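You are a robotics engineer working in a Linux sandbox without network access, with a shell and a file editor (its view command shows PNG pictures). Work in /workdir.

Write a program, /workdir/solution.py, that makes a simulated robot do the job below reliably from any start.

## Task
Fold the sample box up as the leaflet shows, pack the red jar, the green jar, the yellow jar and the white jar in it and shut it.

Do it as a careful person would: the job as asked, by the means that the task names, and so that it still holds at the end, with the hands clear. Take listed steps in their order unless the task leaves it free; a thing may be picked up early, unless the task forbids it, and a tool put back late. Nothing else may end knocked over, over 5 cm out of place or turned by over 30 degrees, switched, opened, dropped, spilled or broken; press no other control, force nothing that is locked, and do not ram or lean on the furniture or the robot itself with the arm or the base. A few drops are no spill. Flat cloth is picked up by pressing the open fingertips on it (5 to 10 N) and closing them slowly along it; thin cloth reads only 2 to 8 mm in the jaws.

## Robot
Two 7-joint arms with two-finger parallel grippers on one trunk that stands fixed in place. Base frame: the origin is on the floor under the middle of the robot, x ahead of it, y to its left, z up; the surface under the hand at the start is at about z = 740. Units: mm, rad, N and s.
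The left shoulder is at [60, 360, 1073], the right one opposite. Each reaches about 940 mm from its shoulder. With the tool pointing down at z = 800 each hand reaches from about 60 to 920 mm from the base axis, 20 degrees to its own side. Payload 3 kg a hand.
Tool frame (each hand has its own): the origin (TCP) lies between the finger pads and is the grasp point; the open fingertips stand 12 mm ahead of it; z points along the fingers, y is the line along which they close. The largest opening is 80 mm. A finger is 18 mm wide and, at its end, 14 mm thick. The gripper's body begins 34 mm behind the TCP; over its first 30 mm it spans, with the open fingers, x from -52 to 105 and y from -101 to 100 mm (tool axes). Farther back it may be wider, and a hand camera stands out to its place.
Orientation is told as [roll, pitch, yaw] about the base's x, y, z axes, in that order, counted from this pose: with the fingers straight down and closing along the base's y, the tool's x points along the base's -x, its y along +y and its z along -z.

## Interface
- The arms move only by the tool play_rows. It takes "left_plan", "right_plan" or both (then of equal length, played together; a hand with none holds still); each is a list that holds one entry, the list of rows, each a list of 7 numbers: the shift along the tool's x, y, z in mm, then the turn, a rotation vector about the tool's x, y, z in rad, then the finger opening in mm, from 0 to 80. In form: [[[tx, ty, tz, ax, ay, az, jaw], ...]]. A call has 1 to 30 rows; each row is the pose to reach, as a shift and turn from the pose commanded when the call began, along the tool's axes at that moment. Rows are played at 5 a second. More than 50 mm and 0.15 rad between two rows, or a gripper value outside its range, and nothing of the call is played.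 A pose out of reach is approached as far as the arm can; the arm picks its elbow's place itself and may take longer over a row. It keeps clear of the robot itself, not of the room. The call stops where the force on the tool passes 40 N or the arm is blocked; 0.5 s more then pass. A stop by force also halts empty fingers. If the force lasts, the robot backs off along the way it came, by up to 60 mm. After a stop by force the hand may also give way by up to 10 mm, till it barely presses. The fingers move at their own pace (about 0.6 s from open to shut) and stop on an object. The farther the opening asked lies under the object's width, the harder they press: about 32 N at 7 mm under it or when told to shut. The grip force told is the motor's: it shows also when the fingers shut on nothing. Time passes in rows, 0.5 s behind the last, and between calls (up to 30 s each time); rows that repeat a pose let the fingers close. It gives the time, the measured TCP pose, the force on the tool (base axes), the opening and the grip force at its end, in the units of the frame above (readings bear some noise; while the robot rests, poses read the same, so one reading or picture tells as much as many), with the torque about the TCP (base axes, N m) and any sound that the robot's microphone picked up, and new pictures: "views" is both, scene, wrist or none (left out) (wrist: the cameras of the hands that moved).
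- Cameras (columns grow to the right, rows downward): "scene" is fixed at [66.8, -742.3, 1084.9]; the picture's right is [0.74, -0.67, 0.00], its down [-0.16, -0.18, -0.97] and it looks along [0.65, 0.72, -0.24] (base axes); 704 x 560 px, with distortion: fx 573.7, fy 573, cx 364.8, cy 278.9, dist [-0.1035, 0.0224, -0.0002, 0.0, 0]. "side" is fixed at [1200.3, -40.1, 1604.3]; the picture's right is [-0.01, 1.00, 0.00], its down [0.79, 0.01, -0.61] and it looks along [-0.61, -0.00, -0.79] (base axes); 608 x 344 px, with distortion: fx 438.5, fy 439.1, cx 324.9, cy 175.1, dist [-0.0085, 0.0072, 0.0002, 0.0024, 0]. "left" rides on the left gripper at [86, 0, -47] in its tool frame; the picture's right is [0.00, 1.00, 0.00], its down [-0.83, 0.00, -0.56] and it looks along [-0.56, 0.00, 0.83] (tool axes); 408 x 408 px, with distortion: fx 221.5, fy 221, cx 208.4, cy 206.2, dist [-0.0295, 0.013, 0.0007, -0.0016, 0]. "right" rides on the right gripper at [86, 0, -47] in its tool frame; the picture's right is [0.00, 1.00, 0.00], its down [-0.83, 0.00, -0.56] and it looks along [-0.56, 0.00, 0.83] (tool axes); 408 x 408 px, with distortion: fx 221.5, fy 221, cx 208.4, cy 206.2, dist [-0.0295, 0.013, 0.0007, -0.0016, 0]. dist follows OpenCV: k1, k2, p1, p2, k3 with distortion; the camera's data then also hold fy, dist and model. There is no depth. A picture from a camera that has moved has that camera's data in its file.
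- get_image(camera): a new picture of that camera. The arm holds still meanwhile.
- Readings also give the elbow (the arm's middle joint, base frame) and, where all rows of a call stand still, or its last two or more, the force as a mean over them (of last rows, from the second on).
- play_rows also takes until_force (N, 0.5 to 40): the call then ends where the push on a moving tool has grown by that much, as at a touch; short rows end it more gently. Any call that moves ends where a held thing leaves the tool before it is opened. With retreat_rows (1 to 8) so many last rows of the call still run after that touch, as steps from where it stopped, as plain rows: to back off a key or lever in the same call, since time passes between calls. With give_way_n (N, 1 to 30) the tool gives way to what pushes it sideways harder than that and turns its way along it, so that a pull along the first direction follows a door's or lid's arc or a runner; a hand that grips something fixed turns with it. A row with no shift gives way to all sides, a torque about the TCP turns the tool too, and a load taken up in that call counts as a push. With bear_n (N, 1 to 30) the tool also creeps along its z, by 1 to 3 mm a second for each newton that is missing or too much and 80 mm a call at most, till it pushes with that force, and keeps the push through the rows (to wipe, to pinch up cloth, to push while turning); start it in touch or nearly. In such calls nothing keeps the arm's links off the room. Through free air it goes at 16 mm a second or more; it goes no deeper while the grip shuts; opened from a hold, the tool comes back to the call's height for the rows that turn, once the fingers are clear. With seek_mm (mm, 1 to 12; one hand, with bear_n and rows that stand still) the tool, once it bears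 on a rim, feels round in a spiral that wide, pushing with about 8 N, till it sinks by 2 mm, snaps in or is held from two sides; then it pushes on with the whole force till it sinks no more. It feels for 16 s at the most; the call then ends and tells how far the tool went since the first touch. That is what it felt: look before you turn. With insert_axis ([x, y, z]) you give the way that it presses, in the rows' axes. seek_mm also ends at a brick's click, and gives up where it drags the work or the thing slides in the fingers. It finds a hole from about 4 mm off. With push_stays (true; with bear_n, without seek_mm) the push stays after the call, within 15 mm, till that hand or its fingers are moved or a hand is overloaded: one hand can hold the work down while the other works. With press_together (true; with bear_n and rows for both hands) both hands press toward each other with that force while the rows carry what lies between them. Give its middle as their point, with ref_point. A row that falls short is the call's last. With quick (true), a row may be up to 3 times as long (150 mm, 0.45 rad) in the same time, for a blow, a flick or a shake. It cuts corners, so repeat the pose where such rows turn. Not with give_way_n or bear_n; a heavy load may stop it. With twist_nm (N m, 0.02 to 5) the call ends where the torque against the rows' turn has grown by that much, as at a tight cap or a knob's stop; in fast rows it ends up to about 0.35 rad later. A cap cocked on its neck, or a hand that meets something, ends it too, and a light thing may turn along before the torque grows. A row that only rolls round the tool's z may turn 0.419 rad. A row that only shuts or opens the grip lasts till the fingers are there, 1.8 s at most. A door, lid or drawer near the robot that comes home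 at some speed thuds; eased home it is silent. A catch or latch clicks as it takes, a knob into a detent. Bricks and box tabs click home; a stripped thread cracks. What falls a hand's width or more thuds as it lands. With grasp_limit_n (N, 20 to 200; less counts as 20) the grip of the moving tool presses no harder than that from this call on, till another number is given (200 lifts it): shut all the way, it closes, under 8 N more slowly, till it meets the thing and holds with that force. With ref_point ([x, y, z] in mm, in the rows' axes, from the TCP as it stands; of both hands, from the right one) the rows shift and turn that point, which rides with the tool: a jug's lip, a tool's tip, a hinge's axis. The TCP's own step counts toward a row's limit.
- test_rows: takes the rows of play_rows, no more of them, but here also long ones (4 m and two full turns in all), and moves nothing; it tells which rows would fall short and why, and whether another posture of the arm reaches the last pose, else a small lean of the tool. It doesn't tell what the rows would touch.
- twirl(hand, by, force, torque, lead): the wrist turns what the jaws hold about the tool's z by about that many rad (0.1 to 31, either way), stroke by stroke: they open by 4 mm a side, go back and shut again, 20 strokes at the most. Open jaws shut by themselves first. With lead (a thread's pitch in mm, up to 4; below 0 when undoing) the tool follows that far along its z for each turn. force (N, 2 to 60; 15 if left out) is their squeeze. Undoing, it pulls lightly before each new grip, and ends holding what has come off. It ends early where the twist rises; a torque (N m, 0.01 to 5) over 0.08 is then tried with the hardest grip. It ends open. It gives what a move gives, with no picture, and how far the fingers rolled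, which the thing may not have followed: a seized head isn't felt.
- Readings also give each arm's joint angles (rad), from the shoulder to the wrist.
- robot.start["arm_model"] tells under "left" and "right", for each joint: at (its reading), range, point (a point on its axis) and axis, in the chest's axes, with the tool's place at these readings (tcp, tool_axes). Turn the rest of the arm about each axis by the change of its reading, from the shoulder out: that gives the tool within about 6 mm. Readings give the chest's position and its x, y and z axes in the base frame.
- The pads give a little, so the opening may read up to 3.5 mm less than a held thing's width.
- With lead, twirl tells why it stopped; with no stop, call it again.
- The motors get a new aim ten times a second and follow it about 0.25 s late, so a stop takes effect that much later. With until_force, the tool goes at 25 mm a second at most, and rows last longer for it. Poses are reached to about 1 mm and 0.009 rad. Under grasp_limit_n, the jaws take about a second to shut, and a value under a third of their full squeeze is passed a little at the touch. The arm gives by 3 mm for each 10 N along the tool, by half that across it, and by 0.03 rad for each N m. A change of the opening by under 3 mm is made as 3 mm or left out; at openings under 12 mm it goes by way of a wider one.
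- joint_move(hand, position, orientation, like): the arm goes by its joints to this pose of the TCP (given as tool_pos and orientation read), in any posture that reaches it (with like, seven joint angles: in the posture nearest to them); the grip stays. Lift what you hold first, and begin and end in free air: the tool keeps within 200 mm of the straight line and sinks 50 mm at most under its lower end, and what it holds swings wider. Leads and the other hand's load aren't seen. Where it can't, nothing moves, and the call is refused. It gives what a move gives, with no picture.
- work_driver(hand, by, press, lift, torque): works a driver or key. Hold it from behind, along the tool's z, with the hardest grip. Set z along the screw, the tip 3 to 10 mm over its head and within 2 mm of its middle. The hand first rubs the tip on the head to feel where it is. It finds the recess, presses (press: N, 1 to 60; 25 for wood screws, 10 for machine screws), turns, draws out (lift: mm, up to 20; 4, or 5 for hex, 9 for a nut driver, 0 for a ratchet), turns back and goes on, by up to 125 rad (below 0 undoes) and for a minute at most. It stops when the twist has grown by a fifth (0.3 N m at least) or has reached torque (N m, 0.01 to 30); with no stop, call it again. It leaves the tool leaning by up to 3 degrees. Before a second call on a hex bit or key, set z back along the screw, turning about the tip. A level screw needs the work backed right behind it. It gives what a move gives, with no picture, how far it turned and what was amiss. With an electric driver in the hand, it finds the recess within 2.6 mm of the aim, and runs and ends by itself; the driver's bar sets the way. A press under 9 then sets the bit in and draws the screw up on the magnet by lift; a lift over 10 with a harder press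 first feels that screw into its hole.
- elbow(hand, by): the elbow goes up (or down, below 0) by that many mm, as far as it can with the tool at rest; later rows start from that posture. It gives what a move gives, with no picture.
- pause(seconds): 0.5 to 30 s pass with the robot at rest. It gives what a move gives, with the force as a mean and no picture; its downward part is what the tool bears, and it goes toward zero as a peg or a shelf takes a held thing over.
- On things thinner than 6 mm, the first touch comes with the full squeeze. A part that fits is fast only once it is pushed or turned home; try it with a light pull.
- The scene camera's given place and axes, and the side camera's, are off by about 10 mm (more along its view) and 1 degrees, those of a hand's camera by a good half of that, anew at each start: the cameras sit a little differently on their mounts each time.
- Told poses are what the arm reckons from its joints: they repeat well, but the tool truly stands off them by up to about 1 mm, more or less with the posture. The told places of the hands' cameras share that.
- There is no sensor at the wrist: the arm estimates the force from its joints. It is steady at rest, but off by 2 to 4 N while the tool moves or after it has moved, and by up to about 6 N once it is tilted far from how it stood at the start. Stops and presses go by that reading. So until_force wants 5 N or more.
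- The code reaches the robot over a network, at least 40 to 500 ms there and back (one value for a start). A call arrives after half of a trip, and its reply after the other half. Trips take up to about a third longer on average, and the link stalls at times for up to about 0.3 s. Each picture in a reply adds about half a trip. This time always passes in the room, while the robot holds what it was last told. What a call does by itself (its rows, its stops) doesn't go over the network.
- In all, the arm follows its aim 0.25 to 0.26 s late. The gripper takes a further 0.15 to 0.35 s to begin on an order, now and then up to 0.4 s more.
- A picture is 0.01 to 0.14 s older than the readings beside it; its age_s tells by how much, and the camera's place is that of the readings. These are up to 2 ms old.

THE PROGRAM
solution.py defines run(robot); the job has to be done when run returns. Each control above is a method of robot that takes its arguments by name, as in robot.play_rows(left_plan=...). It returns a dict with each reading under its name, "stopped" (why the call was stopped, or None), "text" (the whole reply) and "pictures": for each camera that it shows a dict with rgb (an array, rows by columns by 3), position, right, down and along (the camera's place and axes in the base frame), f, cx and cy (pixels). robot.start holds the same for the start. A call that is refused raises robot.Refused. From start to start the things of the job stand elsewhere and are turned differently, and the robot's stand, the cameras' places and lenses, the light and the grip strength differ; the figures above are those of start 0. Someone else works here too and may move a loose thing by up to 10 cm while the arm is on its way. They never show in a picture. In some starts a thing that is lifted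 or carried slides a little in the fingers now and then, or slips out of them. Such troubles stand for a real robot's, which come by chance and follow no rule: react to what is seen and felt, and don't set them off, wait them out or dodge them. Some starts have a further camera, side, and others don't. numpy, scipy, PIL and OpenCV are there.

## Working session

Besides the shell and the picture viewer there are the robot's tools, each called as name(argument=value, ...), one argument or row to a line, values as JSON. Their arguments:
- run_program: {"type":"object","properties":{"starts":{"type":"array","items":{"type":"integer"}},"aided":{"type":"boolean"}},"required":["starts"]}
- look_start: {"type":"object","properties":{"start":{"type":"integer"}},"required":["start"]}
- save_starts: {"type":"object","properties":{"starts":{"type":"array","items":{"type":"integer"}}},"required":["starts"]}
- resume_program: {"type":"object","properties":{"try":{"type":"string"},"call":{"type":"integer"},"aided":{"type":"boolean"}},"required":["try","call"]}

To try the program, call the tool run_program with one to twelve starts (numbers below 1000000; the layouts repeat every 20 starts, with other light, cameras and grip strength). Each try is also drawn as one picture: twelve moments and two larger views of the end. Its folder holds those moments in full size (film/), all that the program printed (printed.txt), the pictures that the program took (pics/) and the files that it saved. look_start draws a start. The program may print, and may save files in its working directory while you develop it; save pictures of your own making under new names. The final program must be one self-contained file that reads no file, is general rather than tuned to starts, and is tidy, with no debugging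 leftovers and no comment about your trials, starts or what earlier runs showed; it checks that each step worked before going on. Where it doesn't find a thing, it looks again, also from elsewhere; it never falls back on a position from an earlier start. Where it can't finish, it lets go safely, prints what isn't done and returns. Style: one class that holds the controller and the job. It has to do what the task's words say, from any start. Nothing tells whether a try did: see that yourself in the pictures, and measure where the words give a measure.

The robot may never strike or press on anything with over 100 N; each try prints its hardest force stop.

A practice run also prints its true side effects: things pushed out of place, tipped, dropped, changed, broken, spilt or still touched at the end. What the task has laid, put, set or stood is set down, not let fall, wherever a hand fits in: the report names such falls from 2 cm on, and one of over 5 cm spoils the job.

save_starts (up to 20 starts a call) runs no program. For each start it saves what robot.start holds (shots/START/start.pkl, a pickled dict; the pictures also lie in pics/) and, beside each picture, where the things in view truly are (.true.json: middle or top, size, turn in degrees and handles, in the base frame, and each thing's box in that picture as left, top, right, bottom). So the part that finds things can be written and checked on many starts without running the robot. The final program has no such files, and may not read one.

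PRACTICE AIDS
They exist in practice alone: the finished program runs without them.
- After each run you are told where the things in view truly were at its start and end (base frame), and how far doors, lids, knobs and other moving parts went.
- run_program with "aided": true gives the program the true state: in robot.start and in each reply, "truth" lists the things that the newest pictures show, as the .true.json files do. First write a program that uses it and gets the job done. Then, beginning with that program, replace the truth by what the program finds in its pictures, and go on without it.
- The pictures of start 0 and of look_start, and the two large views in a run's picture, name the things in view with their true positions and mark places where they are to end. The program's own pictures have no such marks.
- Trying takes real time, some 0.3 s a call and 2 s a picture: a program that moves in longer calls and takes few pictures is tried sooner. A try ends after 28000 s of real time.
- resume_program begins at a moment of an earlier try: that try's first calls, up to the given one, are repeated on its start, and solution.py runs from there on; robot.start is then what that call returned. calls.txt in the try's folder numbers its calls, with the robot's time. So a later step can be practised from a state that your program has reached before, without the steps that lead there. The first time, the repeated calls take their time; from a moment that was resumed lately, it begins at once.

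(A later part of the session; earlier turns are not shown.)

```bash
cd /workdir && cat src/a_head.py && cat src/b_arm.py
```

```text
"""Fold the sample box up, pack the four jars in it and shut it.

Most places are given in the box's own frame: the origin lies on the table under the middle of the
box's base, Y points toward the lid, Z up, and X toward the near side (the one facing the robot).
"""
import contextlib
import itertools
import re
from functools import partial

import cv2
import numpy as np
from scipy.optimize import least_squares
from scipy.spatial.transform import Rotation

TABLE = 740.0                       # height of the table top
CARD = 3.0                          # thickness of the card
WALL = 56.0                         # height of the rolled front wall
JAR_RADIUS, JAR_HEIGHT = 19.5, 30.0
GRASP = 24.0                        # height at which a jar is held
JARS = ('red', 'green', 'yellow', 'white')
HANDS = ('left', 'right')
SHOULDER = {'left': np.array([60.0, 360.0]), 'right': np.array([60.0, -360.0])}
X, Y, Z = np.eye(3)
AROUND = np.stack(np.meshgrid(*[np.arange(-45, 46.0)] * 2, indexing='ij'), -1)      # a fine map around a jar


def vec(*values):
    return np.array(values, float)


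def turn(axis, degrees):
    return Rotation.from_rotvec(np.radians(degrees) * np.asarray(axis, float)).as_matrix()


def lean(toward_x, toward_y):
    """Tips the wrist over the fingertips by so many degrees toward +X and +Y."""
    return Rotation.from_rotvec(np.radians([-toward_y, toward_x, 0])).as_matrix()


def swing(outward, degrees):
    """For a panel that lay along `outward`: the way it points at this angle, and its outer face's normal."""
    a = np.radians(degrees)
    return outward * np.cos(a) + Z * np.sin(a), outward * np.sin(a) - Z * np.cos(a)


# Tool orientations with the fingers down, named by the side on which the hand's camera sits.
NEAR = np.diag([1.0, -1.0, -1.0])
BACK = turn(Z, 90) @ NEAR
FRONT = turn(Z, -90) @ NEAR
NEUTRAL = np.diag([-1.0, 1.0, -1.0])        # what the robot tells as orientation [0, 0, 0]
TIP = vec(0, 0, 12)                         # the fingertips' middle in the tool frame
CAMERA = vec(86, 0, -47)                    # the hand camera's place in the tool frame


def blank():
    """The flat blank: panel -> (parent, point on the crease, way from the crease to the free edge, outline)."""
    def both_sides(half):
        return half + [(-x, y) for x, y in reversed(half)]
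    panels = {
        'base': (None, None, None, both_sides([(86.5, -76.5), (86.5, 76.5)])),
        'front': ('base', (0, -76.5), -Y, both_sides([(87, -76.5), (87, -130)])),
        'top': ('front', (0, -130), -Y, both_sides([(84.5, -130), (84.5, -136.5)])),
        'inner': ('top', (0, -136.5), -Y, both_sides([(84.2, -136.5), (80.7, -187.7)])),
        'back': ('base', (0, 76.5), Y, both_sides([(87, 76.5), (87, 129.5)])),
        'lid': ('back', (0, 129.5), Y, both_sides([(83, 129.5), (83, 272.5)])),
        'flap': ('lid', (0, 272.5), Y, both_sides([(77.7, 272.5), (65.7, 317.2)])),
    }
    for name, s in (('near', 1), ('far', -1)):
        def mirror(outline, t=1):
            return [(s * x, t * y) for x, y in outline]
        ear = [(89.5, 73.2), (137.8, 73.2), (137.8, 113.6), (127.8, 133.1), (89.5, 133.1)]
        wing = [(82, 135.5), (96, 140.5), (108, 152), (117.6, 166.2), (127.2, 185.5), (127.2, 248.7), (82, 266)]
        panels[name + ' side'] = ('base', (s * 86.5, 0), s * X, mirror([(86.5, -73.2), (139.8, -73.2), (139.8, 73.2), (86.5, 73.2)]))
        panels[name + ' front ear'] = (name + ' side', (0, -73.2), -Y, mirror(ear, -1))
        panels[name + ' back ear'] = (name + ' side', (0, 73.2), Y, mirror(ear))
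        panels[name + ' wing'] = ('lid', (s * 82, 0), s * X, mirror(wing))
        panels[name + ' tab'] = ('inner', (0, -187.7), -Y, mirror([(31, -187.7), (31, -190.7), (65, -190.7), (65, -187.7)]))
    return panels


PANELS = blank()


class BoxPacker:
    """Drives both arms, keeps track of the box and the jars through the hand cameras, and does the job."""

    CELL = 4.0      # grain of the table's map

    def __init__(self, robot):
        self.robot = robot
        self.reading = dict(robot.start)
        self.aim = {hand: self.measured(hand) for hand in HANDS}
        self.jaw = {hand: float(np.clip(self.reading[hand + '_gripper_width'], 0, 80)) for hand in HANDS}
        self.clicks = 0
        self.carried = None                                 # the jar in the left hand
        self.holder = None                                  # the hand that holds the box,
        self.held_at, self.push = np.zeros(3), 0            # where it stood last, and how hard it bears down
        self.mount = {hand: np.zeros(6) for hand in HANDS}  # each camera's shift and turn off its told place
        self.table_warmth = {}
        self.cells = np.stack(np.meshgrid(np.arange(200, 1000, self.CELL), np.arange(-700, 700, self.CELL), indexing='ij'), -1)
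        self.bare = np.zeros(self.cells.shape[:2], bool)    # where the table's top has been seen
        self.covered = self.bare.copy()                     # where the box or a jar has stood
        self.rim = self.rims()
        self.pose = vec(550, -120, 180)                     # the box's x, y and yaw; only a place to begin looking
        self.angles = dict.fromkeys(PANELS, 0.0)
        self.farther = dict.fromkeys(PANELS, 0)             # how much more than usual each panel needs bending
        self.jars = {}                                      # each jar's place,
        self.axis = dict.fromkeys(JARS, Z)                  # and the way from its foot to its cap
        self.views = []

    # ------------------------------------------------------------------ moving the arms

    def note(self, reply):
        self.reading.update(reply)
        self.clicks += str(reply.get('heard')).count('click')
        return reply

    def measured(self, hand):
        orientation = Rotation.from_euler('xyz', self.reading[hand + '_orientation']).as_matrix() @ NEUTRAL
        return vec(*self.reading[hand + '_tool_pos']), orientation

    def to_base(self, point, pose=None):
        pose = self.pose if pose is None else pose
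        return vec(pose[0], pose[1], TABLE) + turn(Z, pose[2]) @ point

    def to_box(self, point, pose=None):
        pose = self.pose if pose is None else pose
        return (point - vec(pose[0], pose[1], TABLE)) @ turn(Z, pose[2])

    def at(self, point, tool, part=TIP, jaw=None, pose=None):
        """The waypoint that puts a part of the tool (tool axes) on a point of the box's frame."""
        pose = self.pose if pose is None else pose
        return self.to_base(vec(*point) - tool @ part, pose), turn(Z, pose[2]) @ tool, jaw

    def aimed(self, hand, part):
        position, orientation = self.aim[hand]
        return self.to_box(position + orientation @ part)

    def shifted(self, hand, shift, jaw=None):
        position, orientation = self.aim[hand]
        return position + turn(Z, self.pose[2]) @ vec(*shift), orientation, jaw

    @staticmethod
    def foot(tool, jaw=0, toward=0 * X):
        """The fingertips' lowest edge or corner; of those on the side `toward`, if that is given."""
        corners = np.array([(9 * a, (jaw / 2 + 14) * b, 12) for a in (-1, 1) for b in (-1, 1)])
        merit = corners @ tool.T @ (3 * toward - Z)
        return corners[merit > merit.max() - 0.3].mean(axis=0)

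    def rows_for(self, ways, step):
        """Cuts the hands' waypoints into equally many poses, none farther apart than a row may be."""
        poses = {hand: [(*self.aim[hand], self.jaw[hand])] for hand in ways}
        for i in range(max(map(len, ways.values()))):
            legs = {}
            for hand, way in ways.items():
                (p0, r0, j0), (p1, r1, j1) = poses[hand][-1], way[min(i, len(way) - 1)]
                legs[hand] = (p0, r0, j0, p1 - p0, Rotation.from_matrix(r0.T @ r1).as_rotvec(), 0 if j1 is None else j1 - j0)
            count = int(max(max(np.linalg.norm(leg[3]) / step, np.linalg.norm(leg[4]) / 0.14) for leg in legs.values())) + 1
            for hand, (p0, r0, j0, shift, twist, opening) in legs.items():
                for f in np.arange(1, count + 1) / count:
                    poses[hand].append((p0 + f * shift, r0 @ Rotation.from_rotvec(f * twist).as_matrix(), j0 + f * opening))
        return {hand: way[1:] for hand, way in poses.items()}

    def play(self, batch, **options):
        """Plays one call's poses and follows where they leave each hand's aim. Gives the rows played and why it stopped."""
        plans = {}
        for hand, way in batch.items():
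            position, orientation = self.aim[hand]
            plans[hand + '_plan'] = [[[*((p - position) @ orientation).tolist(),
                                       *Rotation.from_matrix(orientation.T @ r).as_rotvec().tolist(),
                                       float(np.clip(jaw, 0, 80))] for p, r, jaw in way]]
        reply = self.note(self.robot.play_rows(views='none', **plans, **options))
        stopped = reply['stopped'] or ''
        row = re.search(r'row (\d+)', stopped)
        for hand, way in batch.items():
            played = min(int(row.group(1)), len(way)) if row else len(way)
            before = way[played - 2][0] if played > 1 else self.aim[hand][0]
            position, orientation, self.jaw[hand] = way[played - 1]
            here = self.measured(hand)
            if "row's line" in stopped:
                leg = position - before
                position = before + leg * np.clip((here[0] - before) @ leg / max(leg @ leg, 1e-9), -3, 1)
            elif stopped or 'bear_n' in options or ('out of reach' in reply['text'] and np.linalg.norm(here[0] - position) > 3):
                position, orientation = here
            self.aim[hand] = (position, orientation)
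        return played, stopped

    def move(self, ways, step=40, rest=0, **options):
        """Moves the hands through their waypoints. Tells whether a touch (until_force) ended the move."""
        if self.holder in ways:
            self.holder = None
        poses = self.rows_for({hand: way if isinstance(way, list) else [way] for hand, way in ways.items()}, step)
        poses = {hand: way + way[-1:] * rest for hand, way in poses.items()}
        jolts = 0
        while any(poses.values()):
            played, stopped = self.play({hand: way[:30] for hand, way in poses.items()}, **options)
            poses = {hand: way[played:] for hand, way in poses.items()}
            if 'held thing' in stopped:
                if self.carried:
                    name, self.carried = self.carried, None
                    self.jars[name] = self.measured('left')[0][:2]
                    raise RuntimeError(f'the {name} jar slipped from the fingers')
            elif 'passed its limit' in stopped and self.holder and jolts < 2 and (self.holder in stopped or 'until_force' in options):
                jolts += 1
                self.press(self.holder)         # an overload of either hand ends the holding hand's push
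                if 'until_force' in options:
                    return True
            elif 'passed its limit' in stopped or 'blocked' in stopped:
                raise RuntimeError('a hand ran into something')
            elif stopped:
                return True
        return False

    def go(self, hand, way, **options):
        return self.move({hand: way}, **options)

    def settle(self, hand, way, **options):
        """Goes to a waypoint in free air and counts further moves from where the hand has truly come to rest."""
        self.go(hand, way, rest=1, **options)
        self.aim[hand] = self.measured(hand)

    def grip(self, hand, jaw):
        self.go(hand, (*self.aim[hand], jaw), rest=3)
        return self.reading[hand + '_gripper_width']

    def wait(self, seconds):
        self.note(self.robot.pause(seconds=seconds))

    def give(self):
        """How far the hand that holds the box has been drawn along with it."""
        return (self.measured(self.holder)[0] - self.held_at) * (1, 1, 0) if self.holder else 0 * X

    def follow_holder(self):
        shift = self.give()
        self.pose, self.held_at = self.pose + shift, self.held_at + shift

    def touch(self, hand, end, force=6):
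        """Creeps toward a waypoint. Tells whether it met something that pushes back, yields, or stops it twice."""
        way, given, first = end[0] - self.aim[hand][0], self.give(), None
        way /= np.linalg.norm(way)
        for _ in range(6):
            stopped = self.go(hand, end, step=1.2, until_force=force)
            if (self.give() - given) @ way > 0.8:
                return True
            if not stopped:
                return False
            here = self.aim[hand][0]
            if -way @ self.reading[hand + '_wrist_force'] > force or (first is not None and np.linalg.norm(here - first) < 1.5):
                return True
            first = here
        return True

    def take_posture(self, hand, waypoint, wrist=None):
        """Goes by the joints to a waypoint high over the table, with the elbow upright."""
        position, orientation, _ = waypoint
        sign = -1 if hand == 'left' else 1
        out = (position - 207 * orientation[:, 2])[:2] - SHOULDER[hand]
        heading = np.arctan2(out[1], out[0])
        roll = (heading - np.arctan2(-orientation[1, 0], -orientation[0, 0]) + np.pi) % (2 * np.pi) - np.pi
        shoulder, elbow = (np.interp(np.linalg.norm(out), (300, 550, 750), a) for a in ((-0.6, 0.1, 0.8), (2.8, 2.2, 1.2)))
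        like = [sign * heading, shoulder, 0, elbow, *(wrist or (0, np.pi - shoulder - elbow, sign * roll))]
        self.note(self.robot.joint_move(hand=hand, position=position.tolist(), like=[float(q) for q in like],
                                        orientation=Rotation.from_matrix(orientation @ NEUTRAL).as_euler('xyz').tolist()))
        self.aim[hand] = (position, orientation)

    def rise(self, height):
        """Lifts both hands straight up till their fingertips are so high over the table; singly if one holds the other up."""
        for hands, slack in ((HANDS, 2), (['left'], 25), (['right'], 25)):
            missing = {hand: height - self.aimed(hand, TIP)[2] for hand in hands}
            ways = {hand: [self.shifted(hand, Z * min(up, 15)), self.shifted(hand, Z * up)] for hand, up in missing.items() if up > slack}
            if ways:
                self.move(ways, step=30)
            for hand in hands:
                if np.linalg.norm(self.measured(hand)[0] - self.aim[hand][0]) > 2:
                    self.aim[hand] = self.measured(hand)

    def within_reach(self, hand, point, tool):
        """The tool's orientation, leaned toward the arm's shoulder if the point lies too far out for it."""
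        home = self.to_box(vec(*SHOULDER[hand], TABLE)) - (point - 219 * tool[:, 2]) * (1, 1, 0)
        distance = np.linalg.norm(home[:2])
        return lean(*home[:2] / distance * np.clip((distance - 772) / 3.5, 0, 30)) @ tool

    def press(self, hand):
        """Makes a hand bear down on the box and stay so."""
        if self.push:
            self.go(hand, self.shifted(hand, 0 * Z), rest=4, bear_n=self.push, push_stays=True,
                    insert_axis=(-self.aim[hand][1][2]).tolist())
        self.holder = hand

    def hold(self, hand, point, tool, jaw, force=22):
        """Presses the fingertips on a point of the box and leaves them pressing."""
        point, foot = vec(*point), self.foot(tool, jaw)
        self.go(hand, [self.at(point + Z * up, tool, foot, jaw) for up in (70, 25)])
        self.check_unmoved(hand)
        self.go(hand, self.at(point + Z * 3.5, tool, foot), step=12)
        self.go(hand, self.at(point - Z * 6, tool, foot), step=0.6, until_force=5)
        self.go(hand, self.shifted(hand, -1.5 * Z), step=0.5)
        self.push = force
        self.press(hand)
        self.held_at = self.measured(hand)[0]
        if abs(self.aimed(hand, foot)[2] - point[2]) > 8:
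            raise RuntimeError('the box is not under the holding hand')

    def let_go(self):
        """Frees both hands from whatever they are at."""
        for hand in HANDS:
            try:
                self.aim[hand] = self.measured(hand)
                if hand == 'left' and self.carried:
                    self.set_down(self.jars[self.carried], self.aim[hand][1])
                elif self.reading[hand + '_gripper_force'] > 15 and self.reading[hand + '_gripper_width'] > 1:
                    self.grip(hand, min(self.reading[hand + '_gripper_width'] + 25, 80))
                position, orientation = self.aim[hand]
                self.go(hand, (position - 45 * orientation[:, 2] + 10 * Z, orientation, None), step=10)
            except (RuntimeError, self.robot.Refused) as trouble:
                print('while letting go:', trouble)
        self.carried = None
```

```bash
cd /workdir && cat src/d_job.py | head -420
```

```text
    # ------------------------------------------------------------------ placing the box

    def rolled(self):
        return self.angles['front'] > 75 and self.angles['inner'] > 65

    def loose_jars(self):
        return {name: place for name, place in self.jars.items() if not self.is_packed(name)}

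    def work_place(self, needs):
        """The box's pose in which both arms reach it, and how much farther out it may stand.

        Each need is (how far the work reaches out beyond the box's middle, from Y, to Y).
        """
        edge, depth = self.free_table()
        x = handy = max(520, edge + 115)
        far_out, leftward, reach, ahead = (0, -85, 730, 140) if self.rolled() else (125, 150, 720, 260)
        for _ in range(2):
            lowest = SHOULDER['left'][1] - leftward - np.sqrt(max(reach ** 2 - (x + far_out - SHOULDER['left'][0]) ** 2, 0))
            highest = min([-50] + [jar[1] - ahead for jar in self.loose_jars().values() if abs(jar[0] - x) < 230])
            y = max(min(self.pose[1], highest - 5), lowest + 5)
            ys = y - self.cells[0, :, 1]
            limit = min(depth[(ys > a) & (ys < b)].min() - out for out, a, b in (*needs, (172, -215, 215), (142, 215, 320)))
            x = max(min(handy, limit - 6), edge + 80)
        return vec(x, y, 180), np.clip(limit - x, 6, 20)

    def make_room(self, *needs):
        """Slides the box to its place of work, with nothing in the hands' way."""
        for _ in range(6):
            target, leeway = self.work_place(needs)
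            self.clear_way(target)
            off = self.pose - target
            if -20 < off[0] < leeway and abs(off[1]) < 9 and abs(off[2]) < 3.5:
                return
            self.slide(target)
        raise RuntimeError('the box does not slide into place')

    def in_the_way(self, place, target):
        """Whether a jar at this place would meet the box on its way to the target, or the hands at work there."""
        point = vec(*place, TABLE)
        x, y, _ = np.abs(self.to_box(point, target) - 60 * Y)
        if x < 182 and y < (185 if self.rolled() else 308):
            return True
        for f in np.linspace(0.1, 1, 10):
            x, y, _ = self.to_box(point, self.pose + f * (target - self.pose))
            reaches = [(90, -80)] if self.rolled() else [(138, -133), (83, -191)]
            if any(np.hypot(max(abs(x) - half, 0), max(end - y, 0)) < JAR_RADIUS + 3 and y < 340 for half, end in reaches):
                return True
        return False

    def clear_way(self, target):
        """Sets the jars that are in the way aside."""
        names = [name for name, place in self.loose_jars().items() if self.in_the_way(place, target)]
        for name in names:
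            spot = next((spot for spot in self.free_spots(self.jars[name])
                         if self.gap(spot, name) > 85 and not self.in_the_way(spot - (0, 45), target)), None)
            if spot is None:
                raise RuntimeError(f'there is no room to set the {name} jar aside')
            self.set_down(spot, self.pick_up(name), lift=45)
        if names:
            self.look()

    def slide(self, target):
        """Presses on both ends of the box and draws it over the table."""
        points = {'left': vec(0, -73, WALL) if self.rolled() else vec(0, -165, CARD), 'right': vec(0, 160, CARD)}
        tools = {'left': self.within_reach('left', points['left'], lean(0, -8) @ FRONT), 'right': lean(0, 4) @ BACK}

        def ways(poses, up):
            return {hand: [self.at(points[hand] + Z * up, tools[hand], self.foot(tools[hand]), 0, pose) for pose in poses]
                    for hand in HANDS}

        def between_hands():
            left, right = (self.measured(hand)[0] for hand in HANDS)
            return vec(*(left + right)[:2] / 2, np.degrees(np.arctan2(*(left - right)[1::-1])))
        self.move(ways([self.pose], 60))
        self.check_unmoved(*HANDS)
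        self.move(ways([self.pose], 3), step=12)
        self.move(ways([self.pose], 0), step=0.6, rest=1)
        self.move(ways([self.pose], 0), rest=4, bear_n=8)
        way = target - self.pose
        way += np.clip(way * 0.3, (-5, -2, -1), (2, 2, 1))      # the arms and the pads give a little
        before = between_hands()
        with contextlib.suppress(RuntimeError):                 # if the fingertips judder, see how far the box came
            self.move(ways([self.pose + f * way for f in np.linspace(0.2, 1, 5)], 0), step=6, rest=1, bear_n=8)
        self.pose = self.pose + between_hands() - before
        self.look()

    # ------------------------------------------------------------------ folding one panel

    def find_edge(self, hand, edge, outward, tool):
        """Feels for a flat panel's free edge with the side of the closed fingertips; gives where it is."""
        foot = self.foot(tool, toward=-outward)
        sunk = (tool @ (foot - self.foot(tool)))[2]
        outside = edge + 8 * outward + sunk * Z
        self.settle(hand, self.at(outside + 20 * Z, tool, foot, 0))
        self.settle(hand, self.at(outside + 2.5 * Z, tool, foot), step=6)
        if self.go(hand, self.at(outside + 0.9 * Z, tool, foot), step=0.35, until_force=5):
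            self.go(hand, self.shifted(hand, 0.7 * Z, jaw=0))
        if not self.touch(hand, self.shifted(hand, -16 * outward)):
            raise RuntimeError("a panel's edge was not felt")
        return self.aimed(hand, foot)

    def lift_edge(self, hand, edge, outward, length, tool, top, press, creep=0.06, dwell=3):
        """Presses against a flat panel's edge and lifts it by friction, so that it stays a little off the table.

        Gives where on the box the edge was felt.
        """
        foot = self.foot(tool, toward=-outward)
        found = self.find_edge(hand, edge, outward, tool)
        felt = found - self.give() @ turn(Z, self.pose[2])
        crease = found - length * outward
        self.go(hand, self.at(found - press * outward, tool, foot), step=2)
        self.go(hand, [self.at(crease + (length - press - creep * a) * swing(outward, a)[0], tool, foot)
                       for a in np.arange(2, top + 0.1, 3)], step=8, rest=5 * dwell)
        self.go(hand, self.shifted(hand, 22 * outward + 4 * Z), step=8)
        self.follow_holder()
        return felt

    def bend(self, name, place, length, tool, goal, radius, dwell=7):
        """Bends a panel that stands off the table over to `goal` degrees with the right hand and lets it spring back."""
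        outward, start = PANELS[name][2], self.angles[name]
        foot, crease = self.foot(tool, toward=-outward), vec(*place, CARD / 2)
        self.farther[name] += 5 * (start > 48)      # it has been bent before and has sprung back too far
        goal += self.farther[name]
        floor = 2 + (tool @ (foot - self.foot(tool)))[2]
        drop = max(crease[2] + length * np.sin(np.radians(min(start, 16))) - floor, 1)

        def point(a):
            along, normal = swing(outward, a)
            if a >= 90:
                return crease + radius * along + 1.5 * normal
            return (crease + (length - np.interp(a, (40, 80), (2.5, 0))) * along + np.interp(a, (40, 80), (0, 1.5)) * normal
                    - Z * np.interp(a, (16, 30, 90), (drop, max(drop, 12), length - radius)))
        outside = point(start) + 11 * outward
        outside[2] = floor if start < 24 else outside[2] - 2
        self.go('right', self.at(outside * (1, 1, 0) + 75 * Z, tool, foot, 0))
        self.go('right', self.at(outside + 20 * Z, tool, foot))
        self.go('right', self.at(outside, tool, foot), step=8)
        if start < 24 and self.touch('right', self.at(outside - 15 * outward, tool, foot)):
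            crease += outward * ((self.aimed('right', foot) - crease) @ outward - length * np.cos(np.radians(15)))
        first = 15 if start < 24 else start - 3
        self.go('right', [self.at(point(a), tool, foot) for a in np.linspace(first, goal, int((goal - first) / 6) + 2)], step=10)
        self.wait(dwell)
        self.go('right', [self.at(point(a), tool, foot) for a in np.linspace(goal, 0.45 * goal, 6)], step=14)
        self.go('right', self.shifted('right', 6 * outward + 45 * Z))
        self.angles[name] = max(start, 0.63 * (goal - 12))

    def crease(self, name, place, length, tool, goal, radius, dwell=7, lifting_tool=None):
        """Lifts a panel off the table if it still lies flat, and bends it over."""
        outward = PANELS[name][2]
        if self.angles[name] < 10:
            edge, lifting_tool = vec(*place, 0) + length * outward, tool if lifting_tool is None else lifting_tool
            self.go('right', self.at(edge + 10 * outward + 85 * Z, lifting_tool, jaw=0))
            self.lift_edge('right', edge, outward, length, lifting_tool, top=40, press=4.3)
            self.angles[name] = 17
        self.bend(name, place, length, tool, goal, radius, dwell)

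    # ------------------------------------------------------------------ the leaflet's steps

    def start_side(self, side, sign):
        self.make_room(*[(245, 0, 130)] * (sign < 0))
        self.hold('left', (0, -60, CARD), lean(0, -14) @ FRONT, 80)
        self.go('right', self.at((sign * 150, 110, 100), lean(0, 12) @ BACK, jaw=0))
        self.crease(side + ' side', (sign * 86.5, 55), 53.5, lean(0, 12) @ BACK, 62, 43, dwell=4)

    def stand_side(self, side, sign):
        self.make_room(*[(245, -45, 60)] * (sign < 0))
        self.hold('left', (0, -165, CARD), lean(0, -12) @ FRONT, 80)
        self.bend(side + ' side', (sign * 86.5, 0), 53.5, lean(0, 4) @ BACK, 138, 43)

    def fold_ears(self, end, sy):
        """Sweeps both ears at one end of the standing sides inward, while the other hand holds the other end."""
        self.make_room()
        if sy > 0:
            hand = 'right'
            self.hold('left', (0, -165, CARD), lean(0, -12) @ FRONT, 80)
        else:
            hand = 'left'
            self.hold('right', (0, 170, CARD), lean(0, 12) @ BACK, 80)
        fingers = np.array([(9 * a, 14 * b, 0) for a in (-1, 1) for b in (-1, 1)])
        for name, sx in ((f'far {end} ear', -1), (f'near {end} ear', 1)):
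            def pose(a, up=0, sx=sx):
                along, normal = (turn(Z, sx * sy * a) @ way for way in (sy * Y, sx * X))
                tool = lean(sx * np.interp(a, (45, 100), (17, 0)), sy * np.interp(a, (-10, 40), (8, 16))) @ NEAR
                corners = fingers @ tool.T
                height = np.interp(a, (30, 60, 100), (5, 9, 18)) + up - corners[:, 2].min()
                return self.at(vec(sx * 88, sy * 73.2, height) + 38 * along + (1.5 - (corners @ normal).min()) * normal, tool, jaw=0)
            if self.angles[name] < 70:
                self.go(hand, pose(-18, 75))
                self.go(hand, pose(-18), step=15)
                self.go(hand, [pose(a) for a in np.linspace(-5, 150, 20)], step=12)
                self.wait(6)
                self.go(hand, [pose(a) for a in np.linspace(150, 72, 7)], step=14)
                self.go(hand, pose(72, 70))
                self.angles[name] = 87

    def pinch_near_side(self):
        """Takes the near side between the right hand's fingers and holds it upright."""
        def pose(a, back=0, jaw=None):
            tilt = lean(90 - a, 0)
            tool = tilt @ lean(0, 30) @ BACK
            return self.at(vec(86.5, 40, 1.5) + 30.5 * tilt[:, 2] - back * tool[:, 2], tool, jaw=jaw)
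        start = min(self.angles['near side'], 89)
        self.go('right', pose(start, 70, 36))
        self.check_unmoved('right')
        self.go('right', pose(start), step=15)
        if not 1 < self.grip('right', 0) < 7:
            raise RuntimeError('the near side is not between the fingers')
        self.go('right', [pose(a) for a in np.linspace(start, 89, 5)], rest=2)
        self.holder, self.held_at, self.push = 'right', self.measured('right')[0], 0

    def raise_front(self):
        """Pushes the front wall up against the ears and the inner wall on over them, with the back of one finger."""
        def pose(x, y, z, jaw):
            return self.at((x, y, z), NEAR, vec(0, -jaw / 2 - 14, 12), jaw)
        if self.angles['front'] + self.angles['inner'] < 10:
            felt = self.lift_edge('left', vec(48, -191, 0), -Y, 113, NEAR, top=53, press=2, creep=0.1, dwell=2)
            self.pose = vec(*self.to_base(Y * np.clip(felt[1] + 189.5, -2.5, 2.5))[:2], self.pose[2])
            self.go('left', self.at((48, -215, 85), NEAR))
        self.go('left', pose(48, -203, 70, 0))
        self.go('left', pose(48, -200, 14, 0), step=12)
        way = []
        for a in range(16, 73, 4):
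            _, y, z = vec(0, -76.5, -15.5) + (114 - 0.05 * a) * swing(-Y, a)[0]
            way.append(pose(48, y, z, np.interp(a, (32, 60), (0, 64))))
        self.go('left', way, step=8)
        self.go('left', [pose(np.interp(y, (-110, -40), (48, 0)), y, z, 64) for y, z in (
            (-92, 94), (-76, 97), (-62, 97), (-50, 93), (-40, 86), (-30, 76), (-24, 68), (-20, 61))], step=5)

    def astride(self, outside, inside, height):
        """The left hand over the front wall, with the inner faces of its fingers at these two Y."""
        return self.at((0, (inside + outside) / 2, height), NEAR, jaw=inside - outside)

    def close_wall(self, first=8):
        """One finger presses the inner wall down while the other comes up behind the front wall; then both push it home."""
        for a in range(first, 65, 8):
            along, normal = swing(Y, -a)
            _, inside, z = vec(0, -74, WALL) + np.interp(a, (8, 56), (38, 46)) * along - 2 * normal
            self.go('left', self.astride(-79.5 - np.interp(a, (16, 32), (18, 0)) * (first == 8), inside, z), step=3, rest=2)
        self.seat_tabs()

    def seat_tabs(self):
        """Pinches the two walls together, then lets a lighter pinch slip down them till the tabs click into their slots."""
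        for light in (8, 6, 7):
            for jaw in (23, 19, 15, 11):
                self.go('left', self.astride(-79.5, jaw - 79.5, 18 - 0.08 * jaw), step=3, rest=3)
            for _ in range(4):              # the tabs may catch on the floor; each new pinch lets them ride on
                self.go('left', self.at((0, -74.3, 18), NEAR, jaw=0), rest=4)
                width = self.reading['left_gripper_width']
                if width < 11:
                    break
                self.grip('left', width + 3)
            self.go('left', self.at((0, -74, 13), NEAR), step=0.7)
            self.grip('left', light)
            self.go('left', self.at((0, -74, 1), NEAR), step=0.6, rest=5)
            if self.clicks >= 2:
                self.grip('left', 20)
                self.go('left', self.at((0, -74, -2), NEAR), step=0.6, rest=10)     # the palm levels the wall's top
                return
            self.grip('left', 16)

    def roll_front(self):
        """Rolls the front wall over the ears, while the right hand holds the box by its near side."""
        self.make_room()
        self.go('left', self.at((48, -215, 110), NEAR, jaw=0))
        self.pinch_near_side()
        if self.angles['inner'] < 35:
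            self.raise_front()
            self.close_wall()
        else:                       # it was rolled before and has sprung open
            self.go('left', [self.astride(-132, -52, 110), self.astride(-132, -52, 90)])
            self.go('left', [self.astride(-132, -52, 70), self.astride(-132, -52, 36)], step=12)
            self.go('left', [self.astride(-100, -20, 38), self.astride(-79.5, 0, 42), self.astride(-79.5, 0, 50),
                             self.astride(-79.5, -36, 50)], step=4, rest=5)
            self.close_wall(first=24)
        self.grip('left', 40)
        self.go('left', self.shifted('left', 90 * Z))
        self.grip('right', 36)
        position, orientation = self.aim['right']
        self.go('right', (position - 90 * orientation[:, 2], orientation, None))
        self.angles.update({'front': 90, 'inner': 90, 'near side': 89, 'far side': 89, 'near front ear': 90, 'far front ear': 90})

    def look_at_wall(self):
        if self.clicks >= 2:
            self.angles.update({'front': 90, 'inner': 90, 'near side': 89, 'far side': 89})
            self.look()
        else:
            self.look(['front', 'inner'], ['near side'], ['far side'])

    def lock_tabs(self):
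        """Takes the rolled wall between the fingers once more to seat its tabs."""
        self.go('left', self.astride(-94, -24, 90))
        self.check_unmoved('left')
        self.go('left', self.astride(-94, -24, 20), step=8)
        self.go('left', [self.astride(-79.5, -40, 20), self.astride(-79.5, -52, 16)], step=2)
        self.seat_tabs()
        self.grip('left', 40)
        self.go('left', self.shifted('left', 90 * Z))

    def hold_lid(self):
        self.hold('left', (0, 152, CARD), lean(0, -18) @ FRONT, 50)

    def fold_wing(self, side, sign):
        self.make_room(*[(236, 205, 305)] * (sign < 0))
        self.hold_lid()
        self.crease(side + ' wing', (sign * 82, 243), 45.5, lean(0, 20) @ BACK, 158, 32)

    def fold_flap(self):
        self.make_room()
        self.hold_lid()
        self.go('right', self.at((0, 335, 120), lean(0, 10) @ BACK, jaw=0))
        self.crease('flap', (0, 272.5), 44.5, lean(0, 20) @ BACK, 122, 33, lifting_tool=NEAR)

    # ------------------------------------------------------------------ the jars

    def is_packed(self, name):
        """Whether a jar stands in the box, clear of where the wings and the flap come down."""
        if name not in self.jars or not self.rolled() or self.axis[name][2] < 1:
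            return False
        x, y, _ = self.to_box(vec(*self.jars[name], TABLE))
        return abs(x) < 57 and -42 < y < 56

    def gap(self, place, name):
        """How far a place is from the middle of the nearest other jar."""
        return min([np.linalg.norm(place - other) for key, other in self.jars.items() if key != name] + [np.inf])

    def free_spots(self, near):
        """Spots on the table, on the left hand's side, in order of their distance from a place."""
        edge, _ = self.free_table()
        table = cv2.blur((self.bare | self.covered).astype(np.float32), (21, 21)) > 0.9
        x, y = self.cells[..., 0], self.cells[..., 1]
        spots = self.cells[table & (x > max(edge + 70, 400)) & (x < 700) & (y > 0) & (x % 12 == 0) & (y % 12 == 0)]
        return sorted(spots, key=lambda spot: np.linalg.norm(spot - near))

    def grip_for(self, name):
        """The left hand's orientation (base frame) in which its fingers keep clearest of the other jars and the box."""
        place, axis = self.jars[name], self.axis[name]
        yaws = range(-30, 151, 10) if axis[2] else (np.degrees(np.arctan2(axis[1], axis[0])) + vec(30, 120)) % 180 - 30

        def room(yaw):
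            gaps = [48]
            for finger in (place + s * 35 * turn(Z, yaw)[:2, 0] for s in (-1, 1)):
                x, y, _ = np.abs(self.to_box(vec(*finger, TABLE)))
                gaps += [self.gap(finger, name), abs(max(x - 85, y - 74)) - 5 + JAR_RADIUS]
            return min(gaps) - 0.02 * abs(yaw - 10)
        tool = turn(Z, max(yaws, key=room) + 180 - self.pose[2]) @ FRONT
        return turn(Z, self.pose[2]) @ self.within_reach('left', self.to_box(vec(*place, TABLE)), tool)

    def hover(self, name, height):
        """Brings the open left hand over a jar and takes a picture."""
        tool = self.grip_for(name)
        self.go('left', [(vec(*self.jars[name], TABLE + z), tool, 60) for z in (max(height, 100), height)], step=30, rest=1)
        return self.photos(['left'])[0]

    def come_over(self, name):
        """Follows a jar, wherever it has got to, till the left hand is right over it."""
        for _ in range(5):
            self.rise(120)
            places = ((540, 230), self.pose[:2] + (0, 90), (640, 300), (440, 400), (620, 80))
            if name not in self.jars and not any(self.sight(name, *self.look_down({'left': place}, 330)) for place in places):
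                break
            expected = self.jars[name]
            if self.sight(name, self.hover(name, 135)) and np.linalg.norm(self.jars[name] - expected) < 15:
                return
        raise RuntimeError(f'the {name} jar is not to be seen')

    def grasp(self, name):
        """Takes the jar under the left hand; gives the orientation that it is held in."""
        tool, place = self.grip_for(name), vec(*self.jars[name], TABLE + GRASP)
        self.go('left', [(vec(*place[:2], self.aim['left'][0][2]), tool, 60), (place + 26 * Z, tool, 60)], step=25)
        if self.touch('left', (place, tool, 60), force=8) or not 25 < self.grip('left', 0) < 42:
            raise RuntimeError(f'the {name} jar is not between the fingers')
        self.carried = name
        return tool

    def pick_up(self, name):
        """Takes a jar with the left hand, standing it up first if it has fallen over; gives the hand's orientation."""
        doubted = np.zeros(2)
        for _ in range(8):
            self.come_over(name)
            place = self.jars[name]
            if self.axis[name][2] < 1:
                self.stand_up(name)
            elif np.linalg.norm(place - doubted) < 4:
                return self.grasp(name)
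            else:
                match, seen = self.find_jar(name, self.hover(name, 58))
                if match > 0.35 and np.linalg.norm(seen - place) < 5:
                    return self.grasp(name)
                doubted = place
        raise RuntimeError(f'the {name} jar does not stand where it was seen')

    def set_down(self, place, tool, floor=0, lift=0):
        """Carries the held jar to a place, lowers it till it stands, and lets go."""
        spot = vec(*place, TABLE + GRASP + floor)
        position, orientation = self.aim['left']
        height = max(position[2], TABLE + GRASP + lift)
        self.go('left', [(vec(*position[:2], height), orientation, 0), (vec(*place, height), tool, 0)], step=25)
        stands = self.touch('left', (spot - 3 * Z, tool, 0), force=7)
        if stands and self.aim['left'][0][2] > spot[2] + 16:
            self.go('left', (vec(*place, height), tool, 0), step=15)
            raise RuntimeError(f'something is under the {self.carried} jar')
        self.jars[self.carried], self.carried = vec(*place), None
        self.go('left', self.shifted('left', 0.7 * Z))
        self.grip('left', 47)
        self.go('left', self.shifted('left', 90 * Z), step=25)

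    def stand_up(self, name):
        """Rolls a fallen jar a quarter turn over its rim; if the hand has no room to lean there, carries it elsewhere first."""
        place, axis = self.jars[name], self.axis[name]
        box = np.vstack([points[0, 0, :, :2] for points in self.shape(self.pose, self.angles).values()])
        _, depth = self.free_table()

        def room(spot):
            reach = 240 - abs(np.linalg.norm(spot - SHOULDER['left']) - 495)
            beyond = depth[np.abs(self.cells[0, :, 1] - spot[1]) < 110].min() - spot[0] - 70
            return min(self.gap(spot, name), np.linalg.norm(box - spot, axis=1).min(), reach, beyond, 130)
        spot = max(self.free_spots(place), key=room, default=place)
        if room(place) < room(spot) - 10:
            self.set_down(spot, self.grasp(name), lift=72)
            return
```

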